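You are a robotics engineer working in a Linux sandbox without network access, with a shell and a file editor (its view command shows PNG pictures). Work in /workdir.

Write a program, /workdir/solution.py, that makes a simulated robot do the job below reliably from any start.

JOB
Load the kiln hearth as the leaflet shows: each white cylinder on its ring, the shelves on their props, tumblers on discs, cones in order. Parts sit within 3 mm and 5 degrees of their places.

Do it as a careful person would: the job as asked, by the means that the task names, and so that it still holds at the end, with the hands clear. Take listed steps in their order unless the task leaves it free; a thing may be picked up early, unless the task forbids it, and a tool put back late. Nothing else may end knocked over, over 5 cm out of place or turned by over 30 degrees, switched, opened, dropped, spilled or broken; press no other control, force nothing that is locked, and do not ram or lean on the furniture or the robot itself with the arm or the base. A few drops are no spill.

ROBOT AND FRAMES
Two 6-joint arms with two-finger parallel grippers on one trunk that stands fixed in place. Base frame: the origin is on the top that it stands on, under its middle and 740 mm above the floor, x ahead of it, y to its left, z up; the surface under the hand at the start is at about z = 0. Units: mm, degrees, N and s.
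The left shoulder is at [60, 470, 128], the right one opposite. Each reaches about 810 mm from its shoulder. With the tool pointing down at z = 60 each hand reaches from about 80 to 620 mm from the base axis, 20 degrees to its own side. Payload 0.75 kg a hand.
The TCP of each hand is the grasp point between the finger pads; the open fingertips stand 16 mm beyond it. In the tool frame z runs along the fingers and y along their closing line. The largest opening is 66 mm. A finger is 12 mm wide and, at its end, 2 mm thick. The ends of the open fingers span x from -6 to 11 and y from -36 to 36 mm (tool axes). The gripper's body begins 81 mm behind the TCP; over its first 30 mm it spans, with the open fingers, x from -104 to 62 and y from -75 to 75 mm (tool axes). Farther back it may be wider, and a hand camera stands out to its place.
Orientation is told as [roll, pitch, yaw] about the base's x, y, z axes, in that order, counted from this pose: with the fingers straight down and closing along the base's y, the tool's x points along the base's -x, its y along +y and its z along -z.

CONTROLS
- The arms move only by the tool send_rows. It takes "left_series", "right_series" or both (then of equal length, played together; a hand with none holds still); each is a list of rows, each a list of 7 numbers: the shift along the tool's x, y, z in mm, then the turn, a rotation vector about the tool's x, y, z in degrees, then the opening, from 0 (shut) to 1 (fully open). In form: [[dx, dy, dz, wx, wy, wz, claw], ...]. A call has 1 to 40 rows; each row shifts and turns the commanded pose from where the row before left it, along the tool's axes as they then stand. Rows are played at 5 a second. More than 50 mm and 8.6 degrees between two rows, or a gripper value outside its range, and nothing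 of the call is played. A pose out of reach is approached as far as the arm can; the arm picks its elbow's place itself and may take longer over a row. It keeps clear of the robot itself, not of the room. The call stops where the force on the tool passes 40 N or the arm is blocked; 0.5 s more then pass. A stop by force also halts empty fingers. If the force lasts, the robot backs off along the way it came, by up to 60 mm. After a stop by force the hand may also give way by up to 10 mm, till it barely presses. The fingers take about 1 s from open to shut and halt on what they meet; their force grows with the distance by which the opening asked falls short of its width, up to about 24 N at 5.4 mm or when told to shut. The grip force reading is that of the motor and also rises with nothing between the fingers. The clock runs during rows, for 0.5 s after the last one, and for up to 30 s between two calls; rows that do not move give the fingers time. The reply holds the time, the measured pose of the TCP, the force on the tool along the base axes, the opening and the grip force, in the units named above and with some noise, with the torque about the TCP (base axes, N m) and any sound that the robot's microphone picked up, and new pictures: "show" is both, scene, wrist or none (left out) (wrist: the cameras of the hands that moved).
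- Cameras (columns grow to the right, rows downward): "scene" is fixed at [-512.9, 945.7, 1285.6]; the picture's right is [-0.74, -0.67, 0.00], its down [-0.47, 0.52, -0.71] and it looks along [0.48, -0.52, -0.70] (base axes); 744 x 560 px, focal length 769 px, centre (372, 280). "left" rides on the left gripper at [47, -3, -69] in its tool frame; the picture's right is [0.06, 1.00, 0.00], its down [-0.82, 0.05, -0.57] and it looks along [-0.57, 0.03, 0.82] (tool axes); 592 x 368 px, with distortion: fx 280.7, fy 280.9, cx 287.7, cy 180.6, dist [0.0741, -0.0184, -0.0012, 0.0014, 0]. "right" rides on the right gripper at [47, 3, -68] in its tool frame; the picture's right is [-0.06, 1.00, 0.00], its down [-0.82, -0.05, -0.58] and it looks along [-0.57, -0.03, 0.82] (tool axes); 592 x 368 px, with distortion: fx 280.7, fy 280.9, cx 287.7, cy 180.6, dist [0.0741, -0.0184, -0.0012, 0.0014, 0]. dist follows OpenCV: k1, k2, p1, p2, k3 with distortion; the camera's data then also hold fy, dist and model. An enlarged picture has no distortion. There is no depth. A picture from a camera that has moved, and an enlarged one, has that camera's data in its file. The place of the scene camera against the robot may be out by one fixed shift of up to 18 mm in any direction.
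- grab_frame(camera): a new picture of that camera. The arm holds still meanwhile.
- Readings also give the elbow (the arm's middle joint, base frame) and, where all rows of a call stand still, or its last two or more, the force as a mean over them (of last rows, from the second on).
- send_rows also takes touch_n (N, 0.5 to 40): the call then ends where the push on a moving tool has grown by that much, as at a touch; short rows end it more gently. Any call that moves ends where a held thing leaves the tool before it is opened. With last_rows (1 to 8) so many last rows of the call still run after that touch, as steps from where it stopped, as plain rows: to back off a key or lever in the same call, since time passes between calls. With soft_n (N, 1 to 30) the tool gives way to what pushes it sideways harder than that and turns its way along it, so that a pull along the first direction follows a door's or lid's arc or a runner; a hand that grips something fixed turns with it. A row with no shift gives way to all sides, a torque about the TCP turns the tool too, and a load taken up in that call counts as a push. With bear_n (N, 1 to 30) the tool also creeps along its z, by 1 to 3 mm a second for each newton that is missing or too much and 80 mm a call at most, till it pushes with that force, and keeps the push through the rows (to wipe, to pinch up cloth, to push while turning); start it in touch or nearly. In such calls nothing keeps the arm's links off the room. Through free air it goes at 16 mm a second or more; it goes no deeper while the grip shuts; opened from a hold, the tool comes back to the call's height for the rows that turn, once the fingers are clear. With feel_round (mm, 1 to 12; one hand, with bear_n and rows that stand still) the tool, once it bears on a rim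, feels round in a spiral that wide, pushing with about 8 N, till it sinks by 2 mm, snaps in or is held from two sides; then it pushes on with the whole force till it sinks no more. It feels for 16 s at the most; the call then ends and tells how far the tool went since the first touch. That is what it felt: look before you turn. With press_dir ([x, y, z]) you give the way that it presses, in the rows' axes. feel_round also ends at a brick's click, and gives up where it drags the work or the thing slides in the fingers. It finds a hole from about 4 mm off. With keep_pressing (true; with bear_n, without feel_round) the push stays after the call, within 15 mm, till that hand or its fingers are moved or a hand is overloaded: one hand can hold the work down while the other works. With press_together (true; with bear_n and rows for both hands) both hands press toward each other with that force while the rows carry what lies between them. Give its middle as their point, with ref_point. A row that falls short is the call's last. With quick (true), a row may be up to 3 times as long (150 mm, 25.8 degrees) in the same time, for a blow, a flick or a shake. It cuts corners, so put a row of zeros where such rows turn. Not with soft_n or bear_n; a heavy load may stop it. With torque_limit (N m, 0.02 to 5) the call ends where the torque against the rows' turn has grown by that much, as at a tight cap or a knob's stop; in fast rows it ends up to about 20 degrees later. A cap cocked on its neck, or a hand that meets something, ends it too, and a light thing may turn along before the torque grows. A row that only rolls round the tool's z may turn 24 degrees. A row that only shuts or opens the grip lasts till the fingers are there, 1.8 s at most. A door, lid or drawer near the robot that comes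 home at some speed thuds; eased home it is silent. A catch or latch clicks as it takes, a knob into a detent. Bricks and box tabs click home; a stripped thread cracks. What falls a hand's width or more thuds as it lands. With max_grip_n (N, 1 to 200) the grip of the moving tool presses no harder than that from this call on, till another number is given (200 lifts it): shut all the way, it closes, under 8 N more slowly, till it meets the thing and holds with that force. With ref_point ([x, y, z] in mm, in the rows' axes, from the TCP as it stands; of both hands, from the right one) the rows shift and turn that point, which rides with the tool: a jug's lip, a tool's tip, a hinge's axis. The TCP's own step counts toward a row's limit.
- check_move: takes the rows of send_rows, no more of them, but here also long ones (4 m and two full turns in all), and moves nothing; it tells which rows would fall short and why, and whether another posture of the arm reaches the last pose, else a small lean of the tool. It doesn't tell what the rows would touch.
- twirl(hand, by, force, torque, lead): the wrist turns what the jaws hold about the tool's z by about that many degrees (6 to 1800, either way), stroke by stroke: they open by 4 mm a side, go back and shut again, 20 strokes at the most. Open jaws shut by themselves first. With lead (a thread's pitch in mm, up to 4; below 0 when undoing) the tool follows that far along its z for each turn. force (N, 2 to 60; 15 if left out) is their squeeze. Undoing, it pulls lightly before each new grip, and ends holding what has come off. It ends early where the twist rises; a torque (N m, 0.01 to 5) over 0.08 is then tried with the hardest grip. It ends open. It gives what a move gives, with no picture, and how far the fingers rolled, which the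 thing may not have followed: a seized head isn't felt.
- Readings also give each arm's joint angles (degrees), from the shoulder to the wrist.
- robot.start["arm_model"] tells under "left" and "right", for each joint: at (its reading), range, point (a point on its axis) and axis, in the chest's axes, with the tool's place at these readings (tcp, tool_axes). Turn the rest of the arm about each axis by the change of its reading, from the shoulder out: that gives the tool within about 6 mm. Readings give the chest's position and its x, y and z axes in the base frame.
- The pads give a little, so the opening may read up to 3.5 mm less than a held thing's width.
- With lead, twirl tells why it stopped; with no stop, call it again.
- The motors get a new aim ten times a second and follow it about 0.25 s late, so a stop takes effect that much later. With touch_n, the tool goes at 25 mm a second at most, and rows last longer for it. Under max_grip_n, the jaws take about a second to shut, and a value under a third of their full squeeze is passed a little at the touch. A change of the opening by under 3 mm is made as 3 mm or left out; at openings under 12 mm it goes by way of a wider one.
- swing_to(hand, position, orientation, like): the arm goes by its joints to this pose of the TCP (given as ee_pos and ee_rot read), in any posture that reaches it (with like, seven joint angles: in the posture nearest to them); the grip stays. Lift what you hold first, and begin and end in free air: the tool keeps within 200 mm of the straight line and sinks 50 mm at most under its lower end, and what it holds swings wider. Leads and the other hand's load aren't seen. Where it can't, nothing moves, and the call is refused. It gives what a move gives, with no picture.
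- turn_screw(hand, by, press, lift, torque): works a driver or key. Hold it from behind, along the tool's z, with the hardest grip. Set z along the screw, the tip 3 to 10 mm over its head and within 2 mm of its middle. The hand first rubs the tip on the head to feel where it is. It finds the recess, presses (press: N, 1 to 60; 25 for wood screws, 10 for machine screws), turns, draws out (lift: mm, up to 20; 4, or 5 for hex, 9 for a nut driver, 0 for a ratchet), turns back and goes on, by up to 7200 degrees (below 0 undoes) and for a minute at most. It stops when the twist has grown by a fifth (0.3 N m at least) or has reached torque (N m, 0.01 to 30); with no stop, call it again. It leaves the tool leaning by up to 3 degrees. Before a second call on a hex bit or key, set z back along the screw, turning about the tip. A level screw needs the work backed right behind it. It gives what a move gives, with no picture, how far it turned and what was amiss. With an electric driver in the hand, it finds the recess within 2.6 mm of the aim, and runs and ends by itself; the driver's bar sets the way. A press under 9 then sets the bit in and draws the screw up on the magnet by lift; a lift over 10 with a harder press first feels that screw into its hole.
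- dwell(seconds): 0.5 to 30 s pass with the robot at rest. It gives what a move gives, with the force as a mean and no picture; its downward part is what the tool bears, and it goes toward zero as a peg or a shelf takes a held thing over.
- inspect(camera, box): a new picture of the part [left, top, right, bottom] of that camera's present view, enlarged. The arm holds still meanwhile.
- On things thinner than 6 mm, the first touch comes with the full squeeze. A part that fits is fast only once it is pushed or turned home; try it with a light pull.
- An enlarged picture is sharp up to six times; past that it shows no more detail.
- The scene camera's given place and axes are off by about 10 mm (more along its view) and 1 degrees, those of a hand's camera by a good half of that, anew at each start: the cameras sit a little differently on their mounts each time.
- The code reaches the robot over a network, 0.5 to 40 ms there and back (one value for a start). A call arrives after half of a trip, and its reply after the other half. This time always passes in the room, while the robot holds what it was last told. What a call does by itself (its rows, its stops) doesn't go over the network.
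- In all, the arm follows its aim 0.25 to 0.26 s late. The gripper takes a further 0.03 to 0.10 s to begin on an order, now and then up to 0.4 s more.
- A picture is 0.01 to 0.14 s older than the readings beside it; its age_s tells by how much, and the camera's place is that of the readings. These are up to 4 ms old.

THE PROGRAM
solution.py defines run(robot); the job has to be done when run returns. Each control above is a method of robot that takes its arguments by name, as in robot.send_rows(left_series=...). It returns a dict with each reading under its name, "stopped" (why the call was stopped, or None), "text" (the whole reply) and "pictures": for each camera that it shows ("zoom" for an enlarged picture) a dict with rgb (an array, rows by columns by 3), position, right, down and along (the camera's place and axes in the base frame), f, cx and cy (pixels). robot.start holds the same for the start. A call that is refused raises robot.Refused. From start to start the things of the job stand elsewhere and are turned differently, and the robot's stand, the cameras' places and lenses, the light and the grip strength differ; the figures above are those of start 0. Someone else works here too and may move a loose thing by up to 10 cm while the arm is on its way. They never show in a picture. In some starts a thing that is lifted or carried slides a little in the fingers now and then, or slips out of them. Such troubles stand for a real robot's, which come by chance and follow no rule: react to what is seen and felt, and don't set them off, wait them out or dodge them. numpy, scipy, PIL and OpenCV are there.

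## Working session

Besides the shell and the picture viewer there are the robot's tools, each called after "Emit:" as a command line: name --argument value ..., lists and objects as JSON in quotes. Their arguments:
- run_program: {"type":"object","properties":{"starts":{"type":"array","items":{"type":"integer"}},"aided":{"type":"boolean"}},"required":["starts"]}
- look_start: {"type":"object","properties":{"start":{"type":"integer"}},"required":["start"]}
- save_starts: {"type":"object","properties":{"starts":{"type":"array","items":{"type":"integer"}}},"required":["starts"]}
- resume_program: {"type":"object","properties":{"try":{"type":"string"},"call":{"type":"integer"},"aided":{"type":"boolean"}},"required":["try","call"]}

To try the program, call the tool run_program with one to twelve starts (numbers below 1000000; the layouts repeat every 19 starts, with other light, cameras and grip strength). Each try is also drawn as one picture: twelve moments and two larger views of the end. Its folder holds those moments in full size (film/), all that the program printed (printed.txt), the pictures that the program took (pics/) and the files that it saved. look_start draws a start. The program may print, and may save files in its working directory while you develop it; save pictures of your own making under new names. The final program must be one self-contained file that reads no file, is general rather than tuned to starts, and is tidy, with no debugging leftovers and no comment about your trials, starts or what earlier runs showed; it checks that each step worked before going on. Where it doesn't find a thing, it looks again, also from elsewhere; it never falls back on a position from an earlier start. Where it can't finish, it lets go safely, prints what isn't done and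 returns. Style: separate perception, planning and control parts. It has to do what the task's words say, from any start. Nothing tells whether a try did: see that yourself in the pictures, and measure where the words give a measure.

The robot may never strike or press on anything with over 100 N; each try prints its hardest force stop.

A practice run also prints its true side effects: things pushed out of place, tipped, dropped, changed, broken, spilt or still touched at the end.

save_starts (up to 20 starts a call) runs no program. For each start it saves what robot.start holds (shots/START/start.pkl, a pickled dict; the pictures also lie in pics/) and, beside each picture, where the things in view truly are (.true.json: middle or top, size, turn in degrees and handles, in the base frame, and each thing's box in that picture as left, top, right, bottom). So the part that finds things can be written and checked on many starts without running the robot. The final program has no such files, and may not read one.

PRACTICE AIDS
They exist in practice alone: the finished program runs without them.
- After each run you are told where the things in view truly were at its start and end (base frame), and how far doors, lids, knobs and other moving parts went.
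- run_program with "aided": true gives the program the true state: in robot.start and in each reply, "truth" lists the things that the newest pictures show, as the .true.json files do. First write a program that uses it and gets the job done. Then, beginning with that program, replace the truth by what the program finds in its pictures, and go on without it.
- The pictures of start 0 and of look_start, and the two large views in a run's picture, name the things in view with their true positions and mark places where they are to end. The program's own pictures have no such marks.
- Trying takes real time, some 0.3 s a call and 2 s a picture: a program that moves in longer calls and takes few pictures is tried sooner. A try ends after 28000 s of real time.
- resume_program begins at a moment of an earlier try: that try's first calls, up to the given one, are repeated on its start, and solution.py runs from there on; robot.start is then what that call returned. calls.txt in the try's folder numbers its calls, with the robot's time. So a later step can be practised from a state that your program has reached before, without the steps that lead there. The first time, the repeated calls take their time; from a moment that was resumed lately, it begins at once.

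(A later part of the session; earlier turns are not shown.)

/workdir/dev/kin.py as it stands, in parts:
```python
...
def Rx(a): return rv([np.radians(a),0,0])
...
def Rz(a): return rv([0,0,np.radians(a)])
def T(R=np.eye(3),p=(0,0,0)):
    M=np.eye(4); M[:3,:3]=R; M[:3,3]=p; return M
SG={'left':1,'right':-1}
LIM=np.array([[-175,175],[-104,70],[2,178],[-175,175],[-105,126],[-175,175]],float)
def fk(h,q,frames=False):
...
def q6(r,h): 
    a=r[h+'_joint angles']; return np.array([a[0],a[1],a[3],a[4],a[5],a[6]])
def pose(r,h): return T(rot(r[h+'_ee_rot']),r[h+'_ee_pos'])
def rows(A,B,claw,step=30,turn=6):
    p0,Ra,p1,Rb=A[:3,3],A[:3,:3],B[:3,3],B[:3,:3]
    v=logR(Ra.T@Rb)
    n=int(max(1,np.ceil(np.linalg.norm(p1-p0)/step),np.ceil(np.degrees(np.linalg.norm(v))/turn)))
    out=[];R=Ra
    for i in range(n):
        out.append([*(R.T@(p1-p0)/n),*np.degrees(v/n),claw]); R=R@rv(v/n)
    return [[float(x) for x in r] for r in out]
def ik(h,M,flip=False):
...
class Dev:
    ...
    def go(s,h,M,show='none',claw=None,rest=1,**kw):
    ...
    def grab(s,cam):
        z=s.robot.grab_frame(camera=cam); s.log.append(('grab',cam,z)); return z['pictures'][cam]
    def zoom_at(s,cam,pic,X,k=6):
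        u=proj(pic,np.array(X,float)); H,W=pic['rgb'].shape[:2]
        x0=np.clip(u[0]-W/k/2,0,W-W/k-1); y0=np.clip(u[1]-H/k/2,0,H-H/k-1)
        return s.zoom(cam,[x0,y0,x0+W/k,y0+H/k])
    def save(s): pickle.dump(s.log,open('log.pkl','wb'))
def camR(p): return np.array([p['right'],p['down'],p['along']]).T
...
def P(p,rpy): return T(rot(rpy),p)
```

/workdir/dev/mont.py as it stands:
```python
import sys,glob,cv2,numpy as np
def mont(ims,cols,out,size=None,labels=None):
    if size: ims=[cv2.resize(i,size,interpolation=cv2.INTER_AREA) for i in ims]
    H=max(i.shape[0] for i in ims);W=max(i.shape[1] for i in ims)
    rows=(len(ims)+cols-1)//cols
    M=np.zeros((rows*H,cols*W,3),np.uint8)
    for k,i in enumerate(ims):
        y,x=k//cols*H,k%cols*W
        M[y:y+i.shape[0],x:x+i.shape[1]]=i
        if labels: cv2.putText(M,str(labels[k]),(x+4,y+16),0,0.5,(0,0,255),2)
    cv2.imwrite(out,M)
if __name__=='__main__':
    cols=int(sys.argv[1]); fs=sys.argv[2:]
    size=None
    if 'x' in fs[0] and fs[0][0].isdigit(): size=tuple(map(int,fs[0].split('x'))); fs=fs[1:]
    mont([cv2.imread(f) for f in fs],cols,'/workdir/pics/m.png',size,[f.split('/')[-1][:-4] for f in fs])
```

View /workdir/pics/m.png

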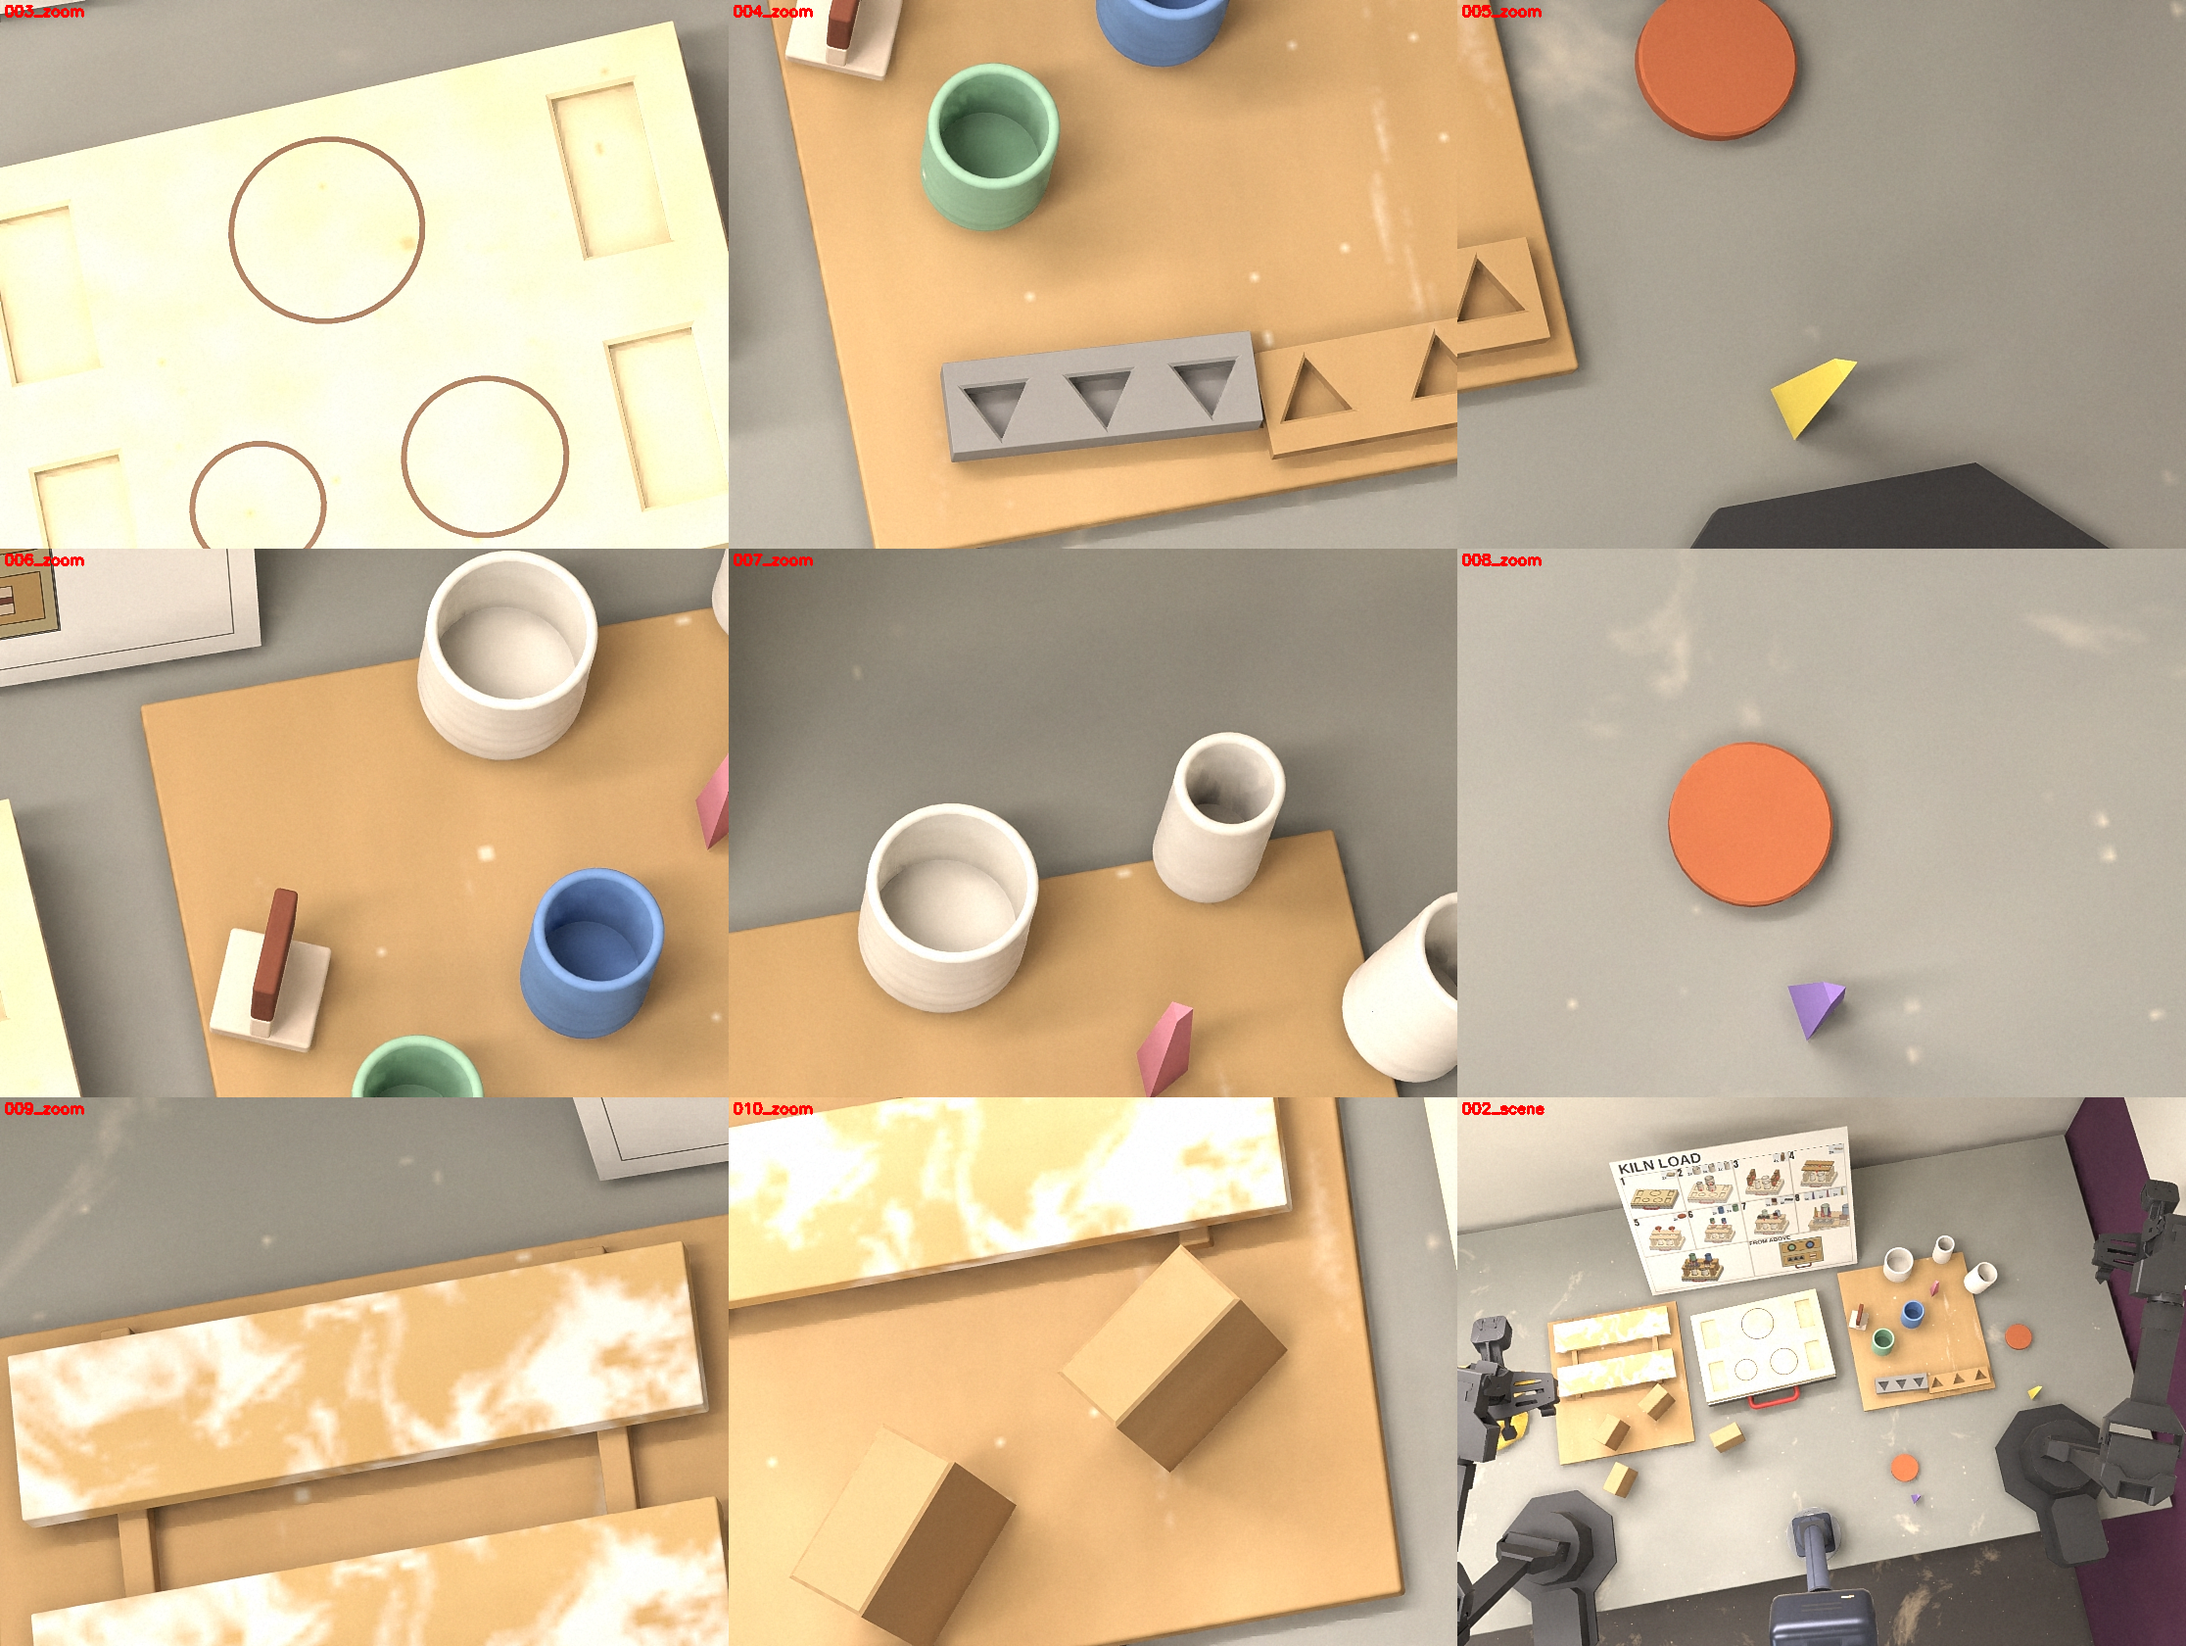

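```bash
cd /workdir; python3 dev/mont.py 3 $(ls runs/005*/pics/0[1-4]*.png | grep -v 010_)
```

```text
(no output)
```

View /workdir/pics/m.png

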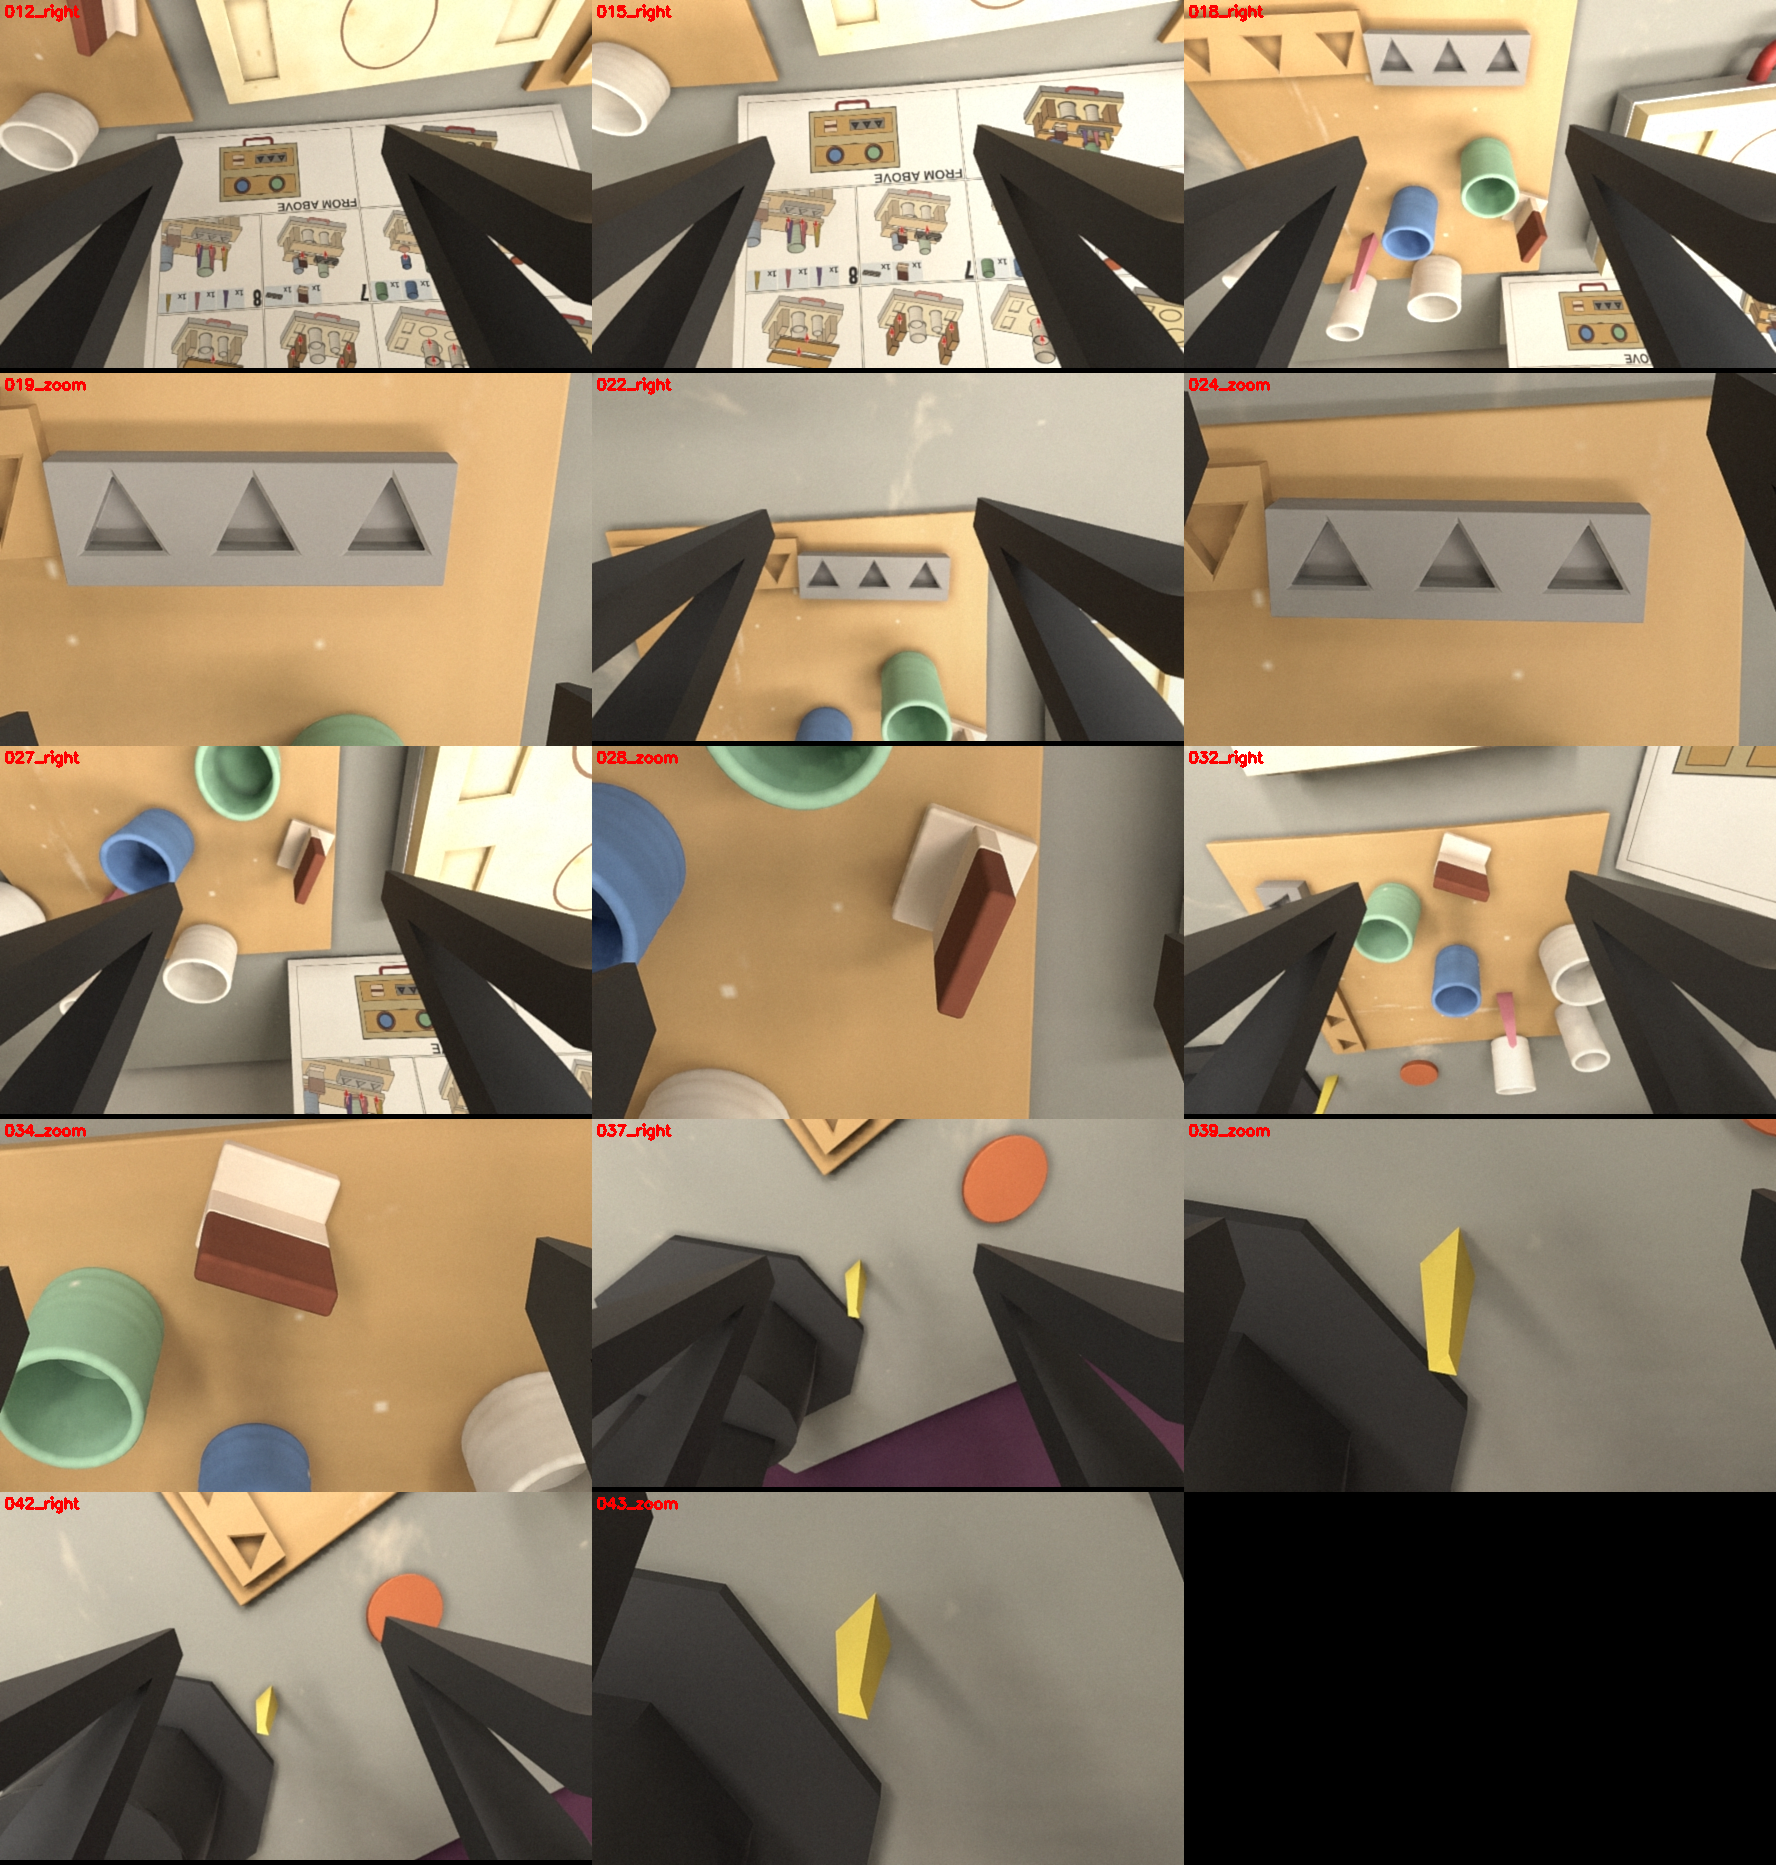

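```bash
cd /workdir; cat >> dev/kin.py <<'EOF'
def camC(r,h):
    p=r['pictures'][h]; U,_,V=np.linalg.svd(camR(p)); return np.linalg.inv(pose(r,h))@T(U@V,p['position'])
def ok(q,m=5): return q is not None and np.all(q>LIM[:,0]+m) and np.all(q<LIM[:,1]-m) and q[2]>22
def look(C,eye,target,spin,up=0):
    z=np.array(target,float)-eye; z/=np.linalg.norm(z)
    x=Rz(spin)@np.array([0,1.,0]); x-=z*(x@z); x/=np.linalg.norm(x)
    return T(np.array([x,np.cross(z,x),z]).T@Rx(-up),eye)@np.linalg.inv(C)
def jgo(s,h,M,show='none',claw=None,rest=1):
    if claw is not None: s.claw[h]=claw
    qa=ik(h,s.cmd[h]); qb=ik(h,M); R=[]; A=s.cmd[h]
    n=int(np.ceil(max(np.abs(qb-qa).max()/4,np.linalg.norm(M[:3,3]-A[:3,3])/30,1)))
    for i in range(1,n+1):
        B=fk(h,qa+(qb-qa)*i/n); R+=rows(A,B,s.claw[h],45,8); A=B
    R+=[[0]*6+[s.claw[h]]]*rest
    for i in range(0,len(R),40):
        s.r=s.robot.send_rows(**{h+'_series':R[i:i+40]},show=show if i+40>=len(R) else 'none')
    s.cmd[h]=M.copy()
    if 'short' in s.r['text'] or s.r['stopped']: print([l for l in s.r['text'].split('\n') if 'short' in l],s.r['stopped'])
    s.log.append(('go',(h,M.copy()),s.r)); return s.r
Dev.jgo=jgo
def lowest(h,qa,qb):
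    pts=np.array([[0,36,16,1],[0,-36,16,1],[-104,75,-81,1],[-104,-75,-81,1],[62,75,-81,1],[62,-75,-81,1]]).T
    W=np.hstack([(fk(h,qa+(qb-qa)*t)@pts)[:3] for t in np.linspace(0,1,15)])
    return W
EOF
cat > solution.py <<'EOF'
import sys; sys.path.insert(0,'/workdir/dev')
from kin import *
def run(robot):
    d=Dev(robot)
    tr=robot.start['truth']
    H=np.array([t['centre'] for t in tr if t['name']=='kiln hearth'][0])+[18,0,23]
    C={h:camC(robot.start,h) for h in SG}
    park={h:fk(h,np.array([-20,-25,95,0,100,0.])) for h in SG}
    for h in SG: d.jgo(h,park[h])
    sc=d.grab('scene')
    d.zoom_at('scene',sc,H,4)
    for dy in (-60,60):
        for dx in (-45,45): d.zoom_at('scene',sc,H+[dx,dy,0],6)
    d.zoom_at('scene',sc,H+[190,-90,40],6)
    d.zoom_at('scene',sc,H+[250,0,130],2)
    rng=np.random.default_rng(1)
    for h in SG:
        n=0
        while n<30:
            v=np.array([rng.uniform(-1.2,.3),rng.uniform(-.3,1.3)*SG[h],1]); v/=np.linalg.norm(v)
            M=look(C[h],H+v*rng.uniform(200,380),H,rng.uniform(-180,180),rng.uniform(0,18))
            q=ik(h,M)
            if not ok(q) or q[4]<20 or abs(q[3])>100: continue
            W=lowest(h,ik(h,d.cmd[h]),q)
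            if W[2].min()<130 or W[0].max()>520 or np.hypot(W[0],W[1]).min()<130: continue
            d.jgo(h,M,'wrist',rest=2); n+=1
            if n%10==0:
                for j in range(6):
                    for sg in (1,-1):
                        if n==10:
                            e=np.zeros(6); e[j]=3*sg
                            d.jgo(h,fk(h,q+e)); d.jgo(h,M,'wrist',rest=2)
        d.jgo(h,park[h])
    d.save()
EOF
```

```text
(no output)
```

Emit:
run_program --starts '[16,6,10]' --aided true

```text
start 16: the program ran to its end; ended at 374 s after 134 calls; force stops 0; side effects: none; picture: runs/006_start16/film.png
truly, at the start (base frame, mm): kiln hearth middle [356.0, 36.0, 23.0], turned -87.0 degrees; shelf prop middle [293.0, 250.0, 47.0], turned -142.0 degrees; shelf prop middle [161.0, 336.0, 38.0], turned 56.0 degrees; shelf prop middle [205.0, 129.0, 38.0], turned 17.0 degrees; shelf prop middle [251.0, 340.0, 47.0], turned 52.0 degrees; narrow porcelain cylinder middle [503.0, -350.0, 39.0], turned -57.0 degrees; medium porcelain cylinder middle [434.0, -411.0, 32.0], turned -85.0 degrees; wide porcelain cylinder middle [490.0, -256.0, 33.0], turned 48.0 degrees; kiln shelf middle [462.0, 325.0, 22.0], turned -90.0 degrees; firing disc middle [94.0, -190.0, 4.0], turned 135.0 degrees; dipped tumbler middle [337.0, -194.0, 35.0], turned -7.0 degrees; kiln shelf middle [372.0, 325.0, 22.0], turned -90.0 degrees; firing disc middle [309.0, -464.0, 4.0], turned 116.0 degrees; dipped tumbler middle [382.0, -262.0, 35.0], turned -90.0 degrees; cone plaque middle [254.0, -215.0, 16.0], turned 86.0 degrees; witness cone middle [191.0, -466.0, 30.0], turned -169.0 degrees
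truly, at the end (base frame, mm): kiln hearth middle [356.0, 36.0, 23.0], turned -87.0 degrees; shelf prop middle [293.0, 250.0, 47.0], turned -142.0 degrees; shelf prop middle [161.0, 336.0, 38.0], turned 56.0 degrees; shelf prop middle [205.0, 129.0, 38.0], turned 17.0 degrees; shelf prop middle [251.0, 340.0, 47.0], turned 52.0 degrees; narrow porcelain cylinder middle [503.0, -350.0, 39.0], turned -57.0 degrees; medium porcelain cylinder middle [434.0, -411.0, 32.0], turned -85.0 degrees; wide porcelain cylinder middle [490.0, -256.0, 33.0], turned 48.0 degrees; kiln shelf middle [462.0, 325.0, 22.0], turned -90.0 degrees; firing disc middle [94.0, -190.0, 4.0], turned 135.0 degrees; dipped tumbler middle [337.0, -194.0, 35.0], turned -7.0 degrees; kiln shelf middle [372.0, 325.0, 22.0], turned -90.0 degrees; firing disc middle [309.0, -464.0, 4.0], turned 116.0 degrees; dipped tumbler middle [382.0, -262.0, 35.0], turned -90.0 degrees; cone plaque middle [254.0, -215.0, 16.0], turned 86.0 degrees; witness cone middle [191.0, -466.0, 30.0], turned -169.0 degrees
["left hand out of reach, approached as far as the arm can: row 17 (row 17: the arm would meet the robot's body; short by 4.0 mm and 5.0 degrees)"] None
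["left hand out of reach, approached as far as the arm can: row 2 (row 2: the arm would meet the robot's body; short by 4.0 mm and 3.0 degrees)"] None
['left hand out of reach, approached as far as the arm can: row 23 (row 23: the arm is stretched; short by 4.0 mm and 3.0 degrees)'] None
['left hand out of reach, approached as far as the arm can: row 8 (row 8: the arm is stretched; short by 5.0 mm and 3.0 degrees)'] None
["right hand out of reach, approached as far as the arm can: row 13 (row 13: the arm would meet the robot's body; short by 6.0 mm and 6.0 degrees)"] None
['right hand out of reach, approached as far as the arm can: row 26 (row 26: joint 4 at its end (1 is at the shoulder); short by 6.0 mm and 6.0 degrees)'] None
["right hand out of reach, approached as far as the arm can: row 17 (row 17: the arm would meet the robot's body; short by 6.0 mm and 6.0 degrees)"] None
['right hand out of reach, approached as far as the arm can: row 7 (row 7: joint 6 at its end (1 is at the shoulder); short by 5.0 mm and 6.0 degrees)'] None
["right hand out of reach, approached as far as the arm can: row 4 (row 4: the arm would meet the robot's body; short by 3.0 mm and 5.0 degrees)"] None
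["right hand out of reach, approached as far as the arm can: row 2 (row 2: the arm would meet the robot's body; short by 2.0 mm and 4.0 degrees)"] None
["right hand out of reach, approached as far as the arm can: row 1 (row 1: the arm would meet the robot's body; short by 3.0 mm and 4.0 degrees)"] None
["right hand out of reach, approached as far as the arm can: row 1 (row 1: the arm would meet the robot's body; short by 6.0 mm and 4.0 degrees)"] None
["right hand out of reach, approached as far as the arm can: row 1 (row 1: the arm would meet the robot's body; short by 10.0 mm and 5.0 degrees)"] None
["right hand out of reach, approached as far as the arm can: row 1 (row 1: the arm would meet the robot's body; short by 3.0 mm and 4.0 degrees)"] None
["right hand out of reach, approached as far as the arm can: row 1 (row 1: the arm would meet the robot's body; short by 9.0 mm and 6.0 degrees)"] None
["right hand out of reach, approached as far as the arm can: row 1 (row 1: the arm would meet the robot's body; short by 15.0 mm and 4.0 degrees)"] None

start 6: the program ran to its end; ended at 383 s after 134 calls; force stops 4, the hardest at 42 N; side effects: none; picture: runs/006_start6/film.png
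truly, at the start (base frame, mm): kiln hearth middle [354.0, 44.0, 23.0], turned -87.0 degrees; shelf prop middle [220.0, 424.0, 47.0], turned -172.0 degrees; shelf prop middle [160.0, 278.0, 38.0], turned 140.0 degrees; shelf prop middle [177.0, 163.0, 38.0], turned -87.0 degrees; shelf prop middle [670.0, 405.0, 38.0], turned 99.0 degrees; narrow porcelain cylinder middle [634.0, -299.0, 30.0], turned 93.0 degrees; medium porcelain cylinder middle [290.0, -350.0, 36.0], turned -3.0 degrees; wide porcelain cylinder middle [368.0, -363.0, 33.0], turned -122.0 degrees; kiln shelf middle [462.0, 325.0, 22.0], turned -90.0 degrees; firing disc middle [288.0, -196.0, 13.0], turned -90.0 degrees; dipped tumbler middle [459.0, -318.0, 35.0], turned -92.0 degrees; kiln shelf middle [372.0, 325.0, 22.0], turned -90.0 degrees; firing disc middle [429.0, -150.0, 13.0], turned -43.0 degrees; dipped tumbler middle [382.0, -262.0, 35.0], turned -90.0 degrees; cone plaque middle [500.0, -482.0, 7.0], turned -28.0 degrees; witness cone middle [574.0, -313.0, 30.0], turned 2.0 degrees
truly, at the end (base frame, mm): kiln hearth middle [299.0, 50.0, 23.0], turned -80.0 degrees; shelf prop middle [220.0, 424.0, 47.0], turned -172.0 degrees; shelf prop middle [160.0, 278.0, 38.0], turned 140.0 degrees; shelf prop middle [145.0, 164.0, 38.0], turned -87.0 degrees; shelf prop middle [670.0, 405.0, 38.0], turned 99.0 degrees; narrow porcelain cylinder middle [634.0, -299.0, 30.0], turned 93.0 degrees; medium porcelain cylinder middle [316.0, -340.0, 36.0], turned -10.0 degrees; wide porcelain cylinder middle [391.0, -363.0, 33.0], turned -130.0 degrees; kiln shelf middle [462.0, 325.0, 22.0], turned -90.0 degrees; firing disc middle [332.0, -188.0, 13.0], turned -97.0 degrees; dipped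 tumbler middle [487.0, -330.0, 35.0], turned -99.0 degrees; kiln shelf middle [372.0, 325.0, 22.0], turned -90.0 degrees; firing disc middle [477.0, -159.0, 13.0], turned -51.0 degrees; dipped tumbler middle [418.0, -264.0, 35.0], turned -97.0 degrees; cone plaque middle [500.0, -482.0, 7.0], turned -28.0 degrees; witness cone middle [574.0, -313.0, 30.0], turned 2.0 degrees
 as far as the arm can: row 28 (row 28: the arm would meet the robot's body; short by 5.0 mm and 2.0 degrees)"] None
["right hand out of reach, approached as far as the arm can: row 12 (row 12: the arm would meet the robot's body; short by 6.0 mm and 6.0 degrees)"] None
['right hand out of reach, approached as far as the arm can: row 8 (row 8: joint 6 at its end (1 is at the shoulder); short by 4.0 mm and 3.0 degrees)'] None
['right hand out of reach, approached as far as the arm can: row 28 (row 28: joint 4 at its end (1 is at the shoulder); short by 4.0 mm and 2.0 degrees)'] None
['right hand out of reach, approached as far as the arm can: row 1 (row 1: joint 4 at its end (1 is at the shoulder); short by 9.0 mm and 2.0 degrees)'] None
['right hand out of reach, approached as far as the arm can: row 27 (row 27: joint 4 at its end (1 is at the shoulder); short by 6.0 mm and 6.0 degrees)'] None
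['right hand out of reach, approached as far as the arm can: row 8 (row 8: joint 6 at its end (1 is at the shoulder); short by 4.0 mm and 5.0 degrees)'] None
[] stopped in row 12 (right hand): the force on the tool passed its limit at 40 N (the readings are from after the stop); the commanded pose is now the measured one
["right hand out of reach, approached as far as the arm can: row 12 (row 12: the arm would meet the robot's body; short by 3.0 mm and 4.0 degrees)"] None
[] stopped in row 8 (right hand): the force on the tool passed its limit at 42 N (the readings are from after the stop); the commanded pose is now the measured one
['right hand out of reach, approached as far as the arm can: row 8 (row 8: joint 4 at its end (1 is at the shoulder); short by 3.0 mm and 1.0 degrees)'] None
["right hand out of reach, approached as far as the arm can: row 14 (row 14: the arm would meet the robot's body; short by 5.0 mm and 2.0 degrees)"] None
[] stopped in row 7 (right hand): the force on the tool passed its limit at 40 N (the readings are from after the stop); the commanded pose is now the measured one
['right hand out of reach, approached as far as the arm can: row 11 (row 11: joint 4 at its end (1 is at the shoulder); short by 6.0 mm and 6.0 degrees)'] None
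[] stopped in row 4 (right hand): the force on the tool passed its limit at 40 N (the readings are from after the stop); the commanded pose is now the measured one
["right hand out of reach, approached as far as the arm can: row 2 (row 2: the arm would meet the robot's body; short by 4.0 mm and 0.0 degrees)"] None

start 10: the program ran to its end; ended at 293 s after 131 calls; force stops 8, the hardest at 60 N; side effects: none; picture: runs/006_start10/film.png
truly, at the start (base frame, mm): kiln hearth middle [343.0, 90.0, 23.0], turned -92.0 degrees; shelf prop middle [239.0, 598.0, 38.0], turned -9.0 degrees; shelf prop middle [142.0, 357.0, 38.0], turned 80.0 degrees; shelf prop middle [296.0, 253.0, 47.0], turned -86.0 degrees; shelf prop middle [200.0, 126.0, 38.0], turned 173.0 degrees; narrow porcelain cylinder middle [300.0, -294.0, 39.0], turned -6.0 degrees; medium porcelain cylinder middle [174.0, -356.0, 27.0], turned 143.0 degrees; wide porcelain cylinder middle [414.0, -390.0, 24.0], turned -5.0 degrees; kiln shelf middle [462.0, 375.0, 22.0], turned -90.0 degrees; firing disc middle [99.0, -184.0, 4.0], turned 47.0 degrees; dipped tumbler middle [456.0, -211.0, 35.0], turned -26.0 degrees; kiln shelf middle [372.0, 375.0, 22.0], turned -90.0 degrees; firing disc middle [252.0, -385.0, 4.0], turned -86.0 degrees; dipped tumbler middle [382.0, -212.0, 35.0], turned -90.0 degrees; cone plaque middle [242.0, -137.0, 16.0], turned -90.0 degrees; witness cone middle [367.0, -59.0, 27.0], turned -176.0 degrees
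truly, at the end (base frame, mm): kiln hearth middle [343.0, 90.0, 23.0], turned -92.0 degrees; shelf prop middle [239.0, 598.0, 38.0], turned -9.0 degrees; shelf prop middle [142.0, 357.0, 38.0], turned 80.0 degrees; shelf prop middle [301.0, 258.0, 47.0], turned -94.0 degrees; shelf prop middle [200.0, 126.0, 38.0], turned 173.0 degrees; narrow porcelain cylinder middle [300.0, -294.0, 39.0], turned -6.0 degrees; medium porcelain cylinder middle [174.0, -356.0, 27.0], turned 143.0 degrees; wide porcelain cylinder middle [414.0, -390.0, 24.0], turned -5.0 degrees; kiln shelf middle [503.0, 402.0, 19.0], turned -45.0 degrees; firing disc middle [99.0, -184.0, 4.0], turned 47.0 degrees; dipped tumbler middle [456.0, -211.0, 35.0], turned -26.0 degrees; kiln shelf middle [438.0, 350.0, 26.0], turned -126.0 degrees; firing disc middle [252.0, -385.0, 4.0], turned -86.0 degrees; dipped tumbler middle [382.0, -212.0, 35.0], turned -90.0 degrees; cone plaque middle [242.0, -137.0, 16.0], turned -90.0 degrees; witness cone middle [367.0, -59.0, 27.0], turned -176.0 degrees
by 4.0 mm and 2.0 degrees)'] None
['right hand out of reach, approached as far as the arm can: row 1 (row 1: joint 2 at its end (1 is at the shoulder); short by 6.0 mm and 2.0 degrees)'] None
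['right hand out of reach, approached as far as the arm can: row 1 (row 1: joint 2 at its end (1 is at the shoulder); short by 4.0 mm and 2.0 degrees)'] None
['right hand out of reach, approached as far as the arm can: row 1 (row 1: the arm is stretched; short by 4.0 mm and 4.0 degrees)'] None
[] stopped in row 4 (right hand): the force on the tool passed its limit at 40 N (the readings are from after the stop); the commanded pose is now the measured one
['right hand out of reach, approached as far as the arm can: row 1 (row 1: joint 6 at its end (1 is at the shoulder); short by 4.0 mm and 4.0 degrees)'] None
['right hand out of reach, approached as far as the arm can: row 3 (row 3: joint 2 at its end (1 is at the shoulder); short by 6.0 mm and 4.0 degrees)'] None
['right hand out of reach, approached as far as the arm can: row 13 (row 13: joint 2 at its end (1 is at the shoulder); short by 3.0 mm and 4.0 degrees)'] None
['right hand out of reach, approached as far as the arm can: row 3 (row 3: joint 2 at its end (1 is at the shoulder); short by 6.0 mm and 4.0 degrees)'] None
['right hand out of reach, approached as far as the arm can: row 1 (row 1: joint 2 at its end (1 is at the shoulder); short by 12.0 mm and 5.0 degrees)'] None
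["right hand out of reach, approached as far as the arm can: row 18 (row 18: the arm can't take that pose from this posture; short by 5.0 mm and 2.0 degrees)"] None
['right hand out of reach, approached as far as the arm can: row 12 (row 12: the arm is stretched; short by 4.0 mm and 4.0 degrees)'] stopped in row 12 (right hand): the force on the tool passed its limit at 40 N (the readings are from after the stop); the commanded pose is now the measured one
['right hand out of reach, approached as far as the arm can: row 1 (row 1: joint 2, 3 at its end (1 is at the shoulder); short by 6.0 mm and 5.0 degrees)'] None
['right hand out of reach, approached as far as the arm can: row 1 (row 1: joint 2 at its end (1 is at the shoulder); short by 15.0 mm and 2.0 degrees)'] None
['right hand out of reach, approached as far as the arm can: row 4 (row 4: the arm is stretched; short by 6.0 mm and 2.0 degrees)'] None
['right hand out of reach, approached as far as the arm can: row 1 (row 1: the arm is stretched; short by 25.0 mm and 2.0 degrees)'] None
```

```bash
cd /workdir; ls runs; ls runs/006*/pics/*.png | wc -l; du -sh runs/*; df -h /workdir | tail -1
```

```text
002_start1
003_start16
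004_start16
005_start16
006_start10
006_start16
006_start6
285
1.2M	runs/002_start1
11M	runs/003_start16
7.1M	runs/004_start16
38M	runs/005_start16
100M	runs/006_start10
104M	runs/006_start16
100M	runs/006_start6
/dev/vda        252G  1.8G   80G   3% /
```

```bash
cd /workdir; python3 - <<'EOF'
import sys; sys.path.insert(0,'/workdir/dev')
from kin import *
np.set_printoptions(precision=0,suppress=True,linewidth=200)
L=pickle.load(open('runs/006_start16/log.pkl','rb'))
t=0
for i,(k,a,r) in enumerate(L):
    if k!='go': continue
    h,M=a; A=pose(r,h)
    sh=[l[l.index('(')+1:] for l in r['text'].split('\n') if 'short' in l]
    if i<24 or 44<i<64 or sh: print(i,h[0],round(r['time_s']-t,1),ik(h,M),q6(r,h)-ik(h,M),(A[:3,3]-M[:3,3]),sh[0][:50] if sh else '')
    t=r['time_s']
EOF
```

```text
1 l 4.3 [-20. -25.  95.  -0. 100.   0.] [-2.  1. -0.  1. -0. -1.] [ 2.  3. -3.] 
2 r 4.4 [-20. -25.  95.  -0. 100.   0.] [-1.  1. -0.  2.  0. -1.] [ 3. -2. -3.] 
11 l 4.1 [ 29.  -0. 115.  54.  65.  -1.] [-1. -1. -1. -0.  1. -0.] [2. 3. 7.] 
12 l 7.3 [  61.   11.   74.  -15.   75. -127.] [ 0. -1.  1. -0. -0.  0.] [-1.  3.  2.] 
13 l 4.1 [ 54.   8.  86.  -4.  66. -64.] [ 0.  1. -0. -0.  0. -0.] [ 1. -2. -9.] 
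14 l 13.1 [ 70.   9.  78. -19.  67. 165.] [ 0.  0.  0. -0. -0.  0.] [-0.  2. -3.] 
15 l 12.4 [ 38.  -7. 105.  18.  60. -54.] [-0.  1. -0. -0.  0.  0.] [ 2. -1. -5.] 
16 l 3.5 [ 72.  -5.  96. -30.  73. -44.] [ 0. -1.  1. -0. -0.  0.] [-1.  3.  1.] 
17 l 4.2 [  71.   22.   67.  -39.   80. -107.] [ 0. -0.  0.  0.  0.  0.] [-2.  0.  2.] 
18 l 10.6 [36. -2. 87. 31. 76. 75.] [-0.  1.  0.  0. -0. -1.] [ 2. -1. -6.] 
19 l 3.7 [ 69.  -9. 120. -21.  28. 123.] [-0.  1. -1. -0.  0. -0.] [ 3. -0. -5.] 
20 l 9.3 [ 35.  -6. 101.  20.  74. -32.] [-0. -1.  0. -0. -0.  0.] [-2.  2.  1.] 
21 l 0.9 [ 38.  -6. 101.  20.  74. -32.] [-0. -1.  0. -0.  0. -0.] [-0.  4.  2.] 
22 l 1.1 [ 35.  -6. 101.  20.  74. -32.] [-0. -0.  0.  0.  0. -1.] [-0.  3.  2.] 
23 l 0.9 [ 32.  -6. 101.  20.  74. -32.] [-0. -0.  0.  0.  0. -1.] [-1.  2.  2.] 
45 l 7.3 [  72.  -39.  140.  -45.   24. -156.] [ 1.  0. -0. -3.  1.  3.] [ 1. -0.  0.] 
46 l 12.8 [ 17.  -4. 103.  59.  76.  70.] [-0. -0.  0.  0.  0. -1.] [-2.  2.  1.] 
47 l 4.8 [ 36.  10.  93.  42.  49. 142.] [-0. -1.  1.  1.  0. -1.] [-3.  3.  2.] 
48 l 12.4 [  83.   33.   57.  -54.   91. -113.] [-6. -3.  4. 12. -5. 33.] [ 21.  17. -27.] row 17: the arm would meet the robot's body; short
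49 l 0.9 [ 80.  13.  87. -49.  85. -43.] [ -4.  17. -24.   7.   1. -34.] [ 28. -78. -27.] row 2: the arm would meet the robot's body; short 
50 l 5.2 [46. -3. 87. 18. 73. 74.] [ 10.  51. -74. -15.  48. -44.] [ 33. -93. -62.] row 23: the arm is stretched; short by 4.0 mm and 
51 l 3.1 [ 58.  31.  52.   1.  88. 115.] [ 12.  17.  -7. -17.   6. -47.] [ -41.  -30. -121.] 
52 l 11.6 [ 68.  20.  79. -37.  72. -87.] [  2.   7.  10.  -6. -27. -48.] [ -13.  -63. -103.] 
53 l 13.8 [ 31. -20. 124.  50.  26. 156.] [  8.  57. -81. -18.  56. -19.] [  69. -179.  -34.] 
54 l 2.1 [ 59.  29.  49.   7.  87. 119.] [ -6.  24. -34.  15.  21.  -4.] [ 22. -15. -39.] row 8: the arm is stretched; short by 5.0 mm and 3
55 l 2.1 [63. 24. 53.  7. 92. 97.] [ -8.  19. -22.  15.  16.  -7.] [ 32. -12. -44.] 
56 l 3.9 [  7.   2. 108.  66.  83.  52.] [  3.  24. -18.  -0.   9.   8.] [ 53. -26. -69.] 
57 l 4.2 [ 57.  -7. 105.   6.  60.  38.] [-11.  14. -10.  17.  12. -20.] [ 36.  -8. -34.] 
58 l 3.3 [ 70.   0.  94. -23.  78.  -6.] [-12.   8.  -7.  16.   1. -21.] [ 37.  -7. -26.] 
59 l 5.9 [  41.    4.   89.    1.   62. -105.] [ -5.  18. -15.  13.  11. -13.] [ 32. -25. -64.] 
60 l 6.7 [ 76.  -4.  97. -26.  83.   8.] [-14.   7.  -7.  16.  -1. -24.] [ 46.  -7. -25.] 
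61 l 2.9 [ 67.   6.  85. -21.  79. -28.] [-10.   9.  -9.  16.   3. -19.] [ 33. -10. -33.] 
62 l 2.8 [ 56. -11. 117.  -5.  52.  -8.] [-11.  14. -10.  19.   9. -25.] [ 29. -11. -36.] 
63 l 3.5 [52. 11. 73. 15. 92. 42.] [ -7.  17. -16.  11.  14.  -9.] [ 38. -10. -30.] 
67 r 3.1 [ 81.  -6. 121. -58.  58.   2.] [ -5.   9. -18.  24.   1.  41.] [-4. 54. -4.] row 13: the arm would meet the robot's body; short
103 r 5.7 [ 20.  -6. 115.  63.  52. 155.] [ 25.   5.  45. 112.   8. -56.] [ -91.   -5. -110.] row 26: joint 4 at its end (1 is at the shoulder);
110 r 4.1 [ 62.  -2. 105.   6.  44.  57.] [  15.   -3.   38. -119.  -14.   96.] [-24. -58. -87.] row 17: the arm would meet the robot's body; short
112 r 3.5 [ 31. -20. 133.  81.  37.  89.] [  41.   12.   20. -225.   -5.   87.] [ -87.   29. -130.] row 7: joint 6 at its end (1 is at the shoulder); 
113 r 3.3 [  68.   45.   27.  -29.   98. -105.] [  9. -40. 122. -97. -53. 223.] [-107. -174. -156.] row 4: the arm would meet the robot's body; short 
114 r 0.9 [43.  1. 96. 33. 59. 45.] [  34.    5.   52. -160.  -12.   78.] [ -68.  -51. -168.] row 2: the arm would meet the robot's body; short 
115 r 0.8 [ 40.  16.  81.  21.  72. -55.] [  37.  -11.   68. -148.  -26.  178.] [-128.  -38. -114.] row 1: the arm would meet the robot's body; short 
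116 r 0.7 [ 40. -13. 116.  48.  49.  46.] [  37.   19.   33. -175.   -2.   77.] [ -33.  -14. -177.] row 1: the arm would meet the robot's body; short 
117 r 0.7 [ 71.  22.  78. -19.  64.  55.] [   6.  -16.   70. -108.  -17.   68.] [ -34. -148.  -83.] row 1: the arm would meet the robot's body; short 
118 r 0.7 [ 64.  27.  55. -26.  84. -87.] [  13.  -22.   94. -101.  -37.  209.] [-120. -119. -167.] row 1: the arm would meet the robot's body; short 
119 r 0.8 [ 35. -17. 135.  79.  40.  14.] [  42.   22.   14. -206.    7.  109.] [ -27.   12. -129.] row 1: the arm would meet the robot's body; short 
120 r 0.7 [-20. -25.  95.  -0. 100.   0.] [  97.   30.   53. -127.  -53.  123.] [ -36.  406. -264.] row 1: the arm would meet the robot's body; short 
```

```bash
cd /workdir; cat > solution.py <<'EOF'
import sys; sys.path.insert(0,'/workdir/dev')
from kin import *
import re
def run(robot):
    d=Dev(robot)
    out=open('out.txt','w')
    C={h:camC(robot.start,h) for h in SG}
    park={h:fk(h,np.array([-20,-25,95,0,100,0.])) for h in SG}
    d.jgo('right',park['right'])
    def chk(h,qs):
        A=d.cmd[h]; R=[]
        for q in qs:
            B=fk(h,np.array(q,float)); R+=rows(A,B,1.,4000,720); A=B
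        t=robot.check_move(**{h+'_series':R})['text']
        m=re.search(r'row (\d+):',t)
        print(np.round(qs[int(m.group(1))-1]) if m else np.round(qs[-1]),t[:230],file=out)
    def line(a,b,n): return [np.array(a)+(np.array(b)-np.array(a))*i/n for i in range(1,n+1)]
    h='left'
    q0=np.array([30,0,85,0,95,0.]); d.jgo(h,fk(h,q0))
    for pit in (70,80,90,100,110,120):
        for sg in (1,-1):
            a=q0.copy(); a[4]=pit; b=a.copy(); b[5]=170*sg
            chk(h,line(q0,a,4)+line(a,b,34))
    print('mast',file=out)
    for q2,q3,pit in [(0,85,95),(20,65,95),(40,30,110),(-20,110,90),(30,85,65),(45,45,90),(20,110,50),(55,30,60)]:
        for roll in (0,90,-90):
            a=np.array([50,q2,q3,0,pit,roll]); b=a.copy(); b[0]=110
            chk(h,line(q0,a,10)+line(a,b,30))
    # gripper seen from the other hand
    d.jgo('left',P([300,60,250],[0,0,0]))
    G=np.array([300,60,300.])
    M=look(C['right'],np.array([300,-230,330.]),G,-90,8); print(ik('right',M),file=out)
    d.go('right',P([300,-330,300],[0,0,0]))
    d.jgo('right',M,'wrist')
    for yaw,claw in [(0,1),(-90,1),(-90,0.4),(-90,0),(-45,1)]:
        d.jgo('left',P([300,60,250],[0,0,yaw]),claw=claw,rest=8)
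        p=d.grab('right'); d.zoom_at('right',p,[300,60,290],2); d.grab('left')
    d.save()
EOF
```

```text
(no output)
```

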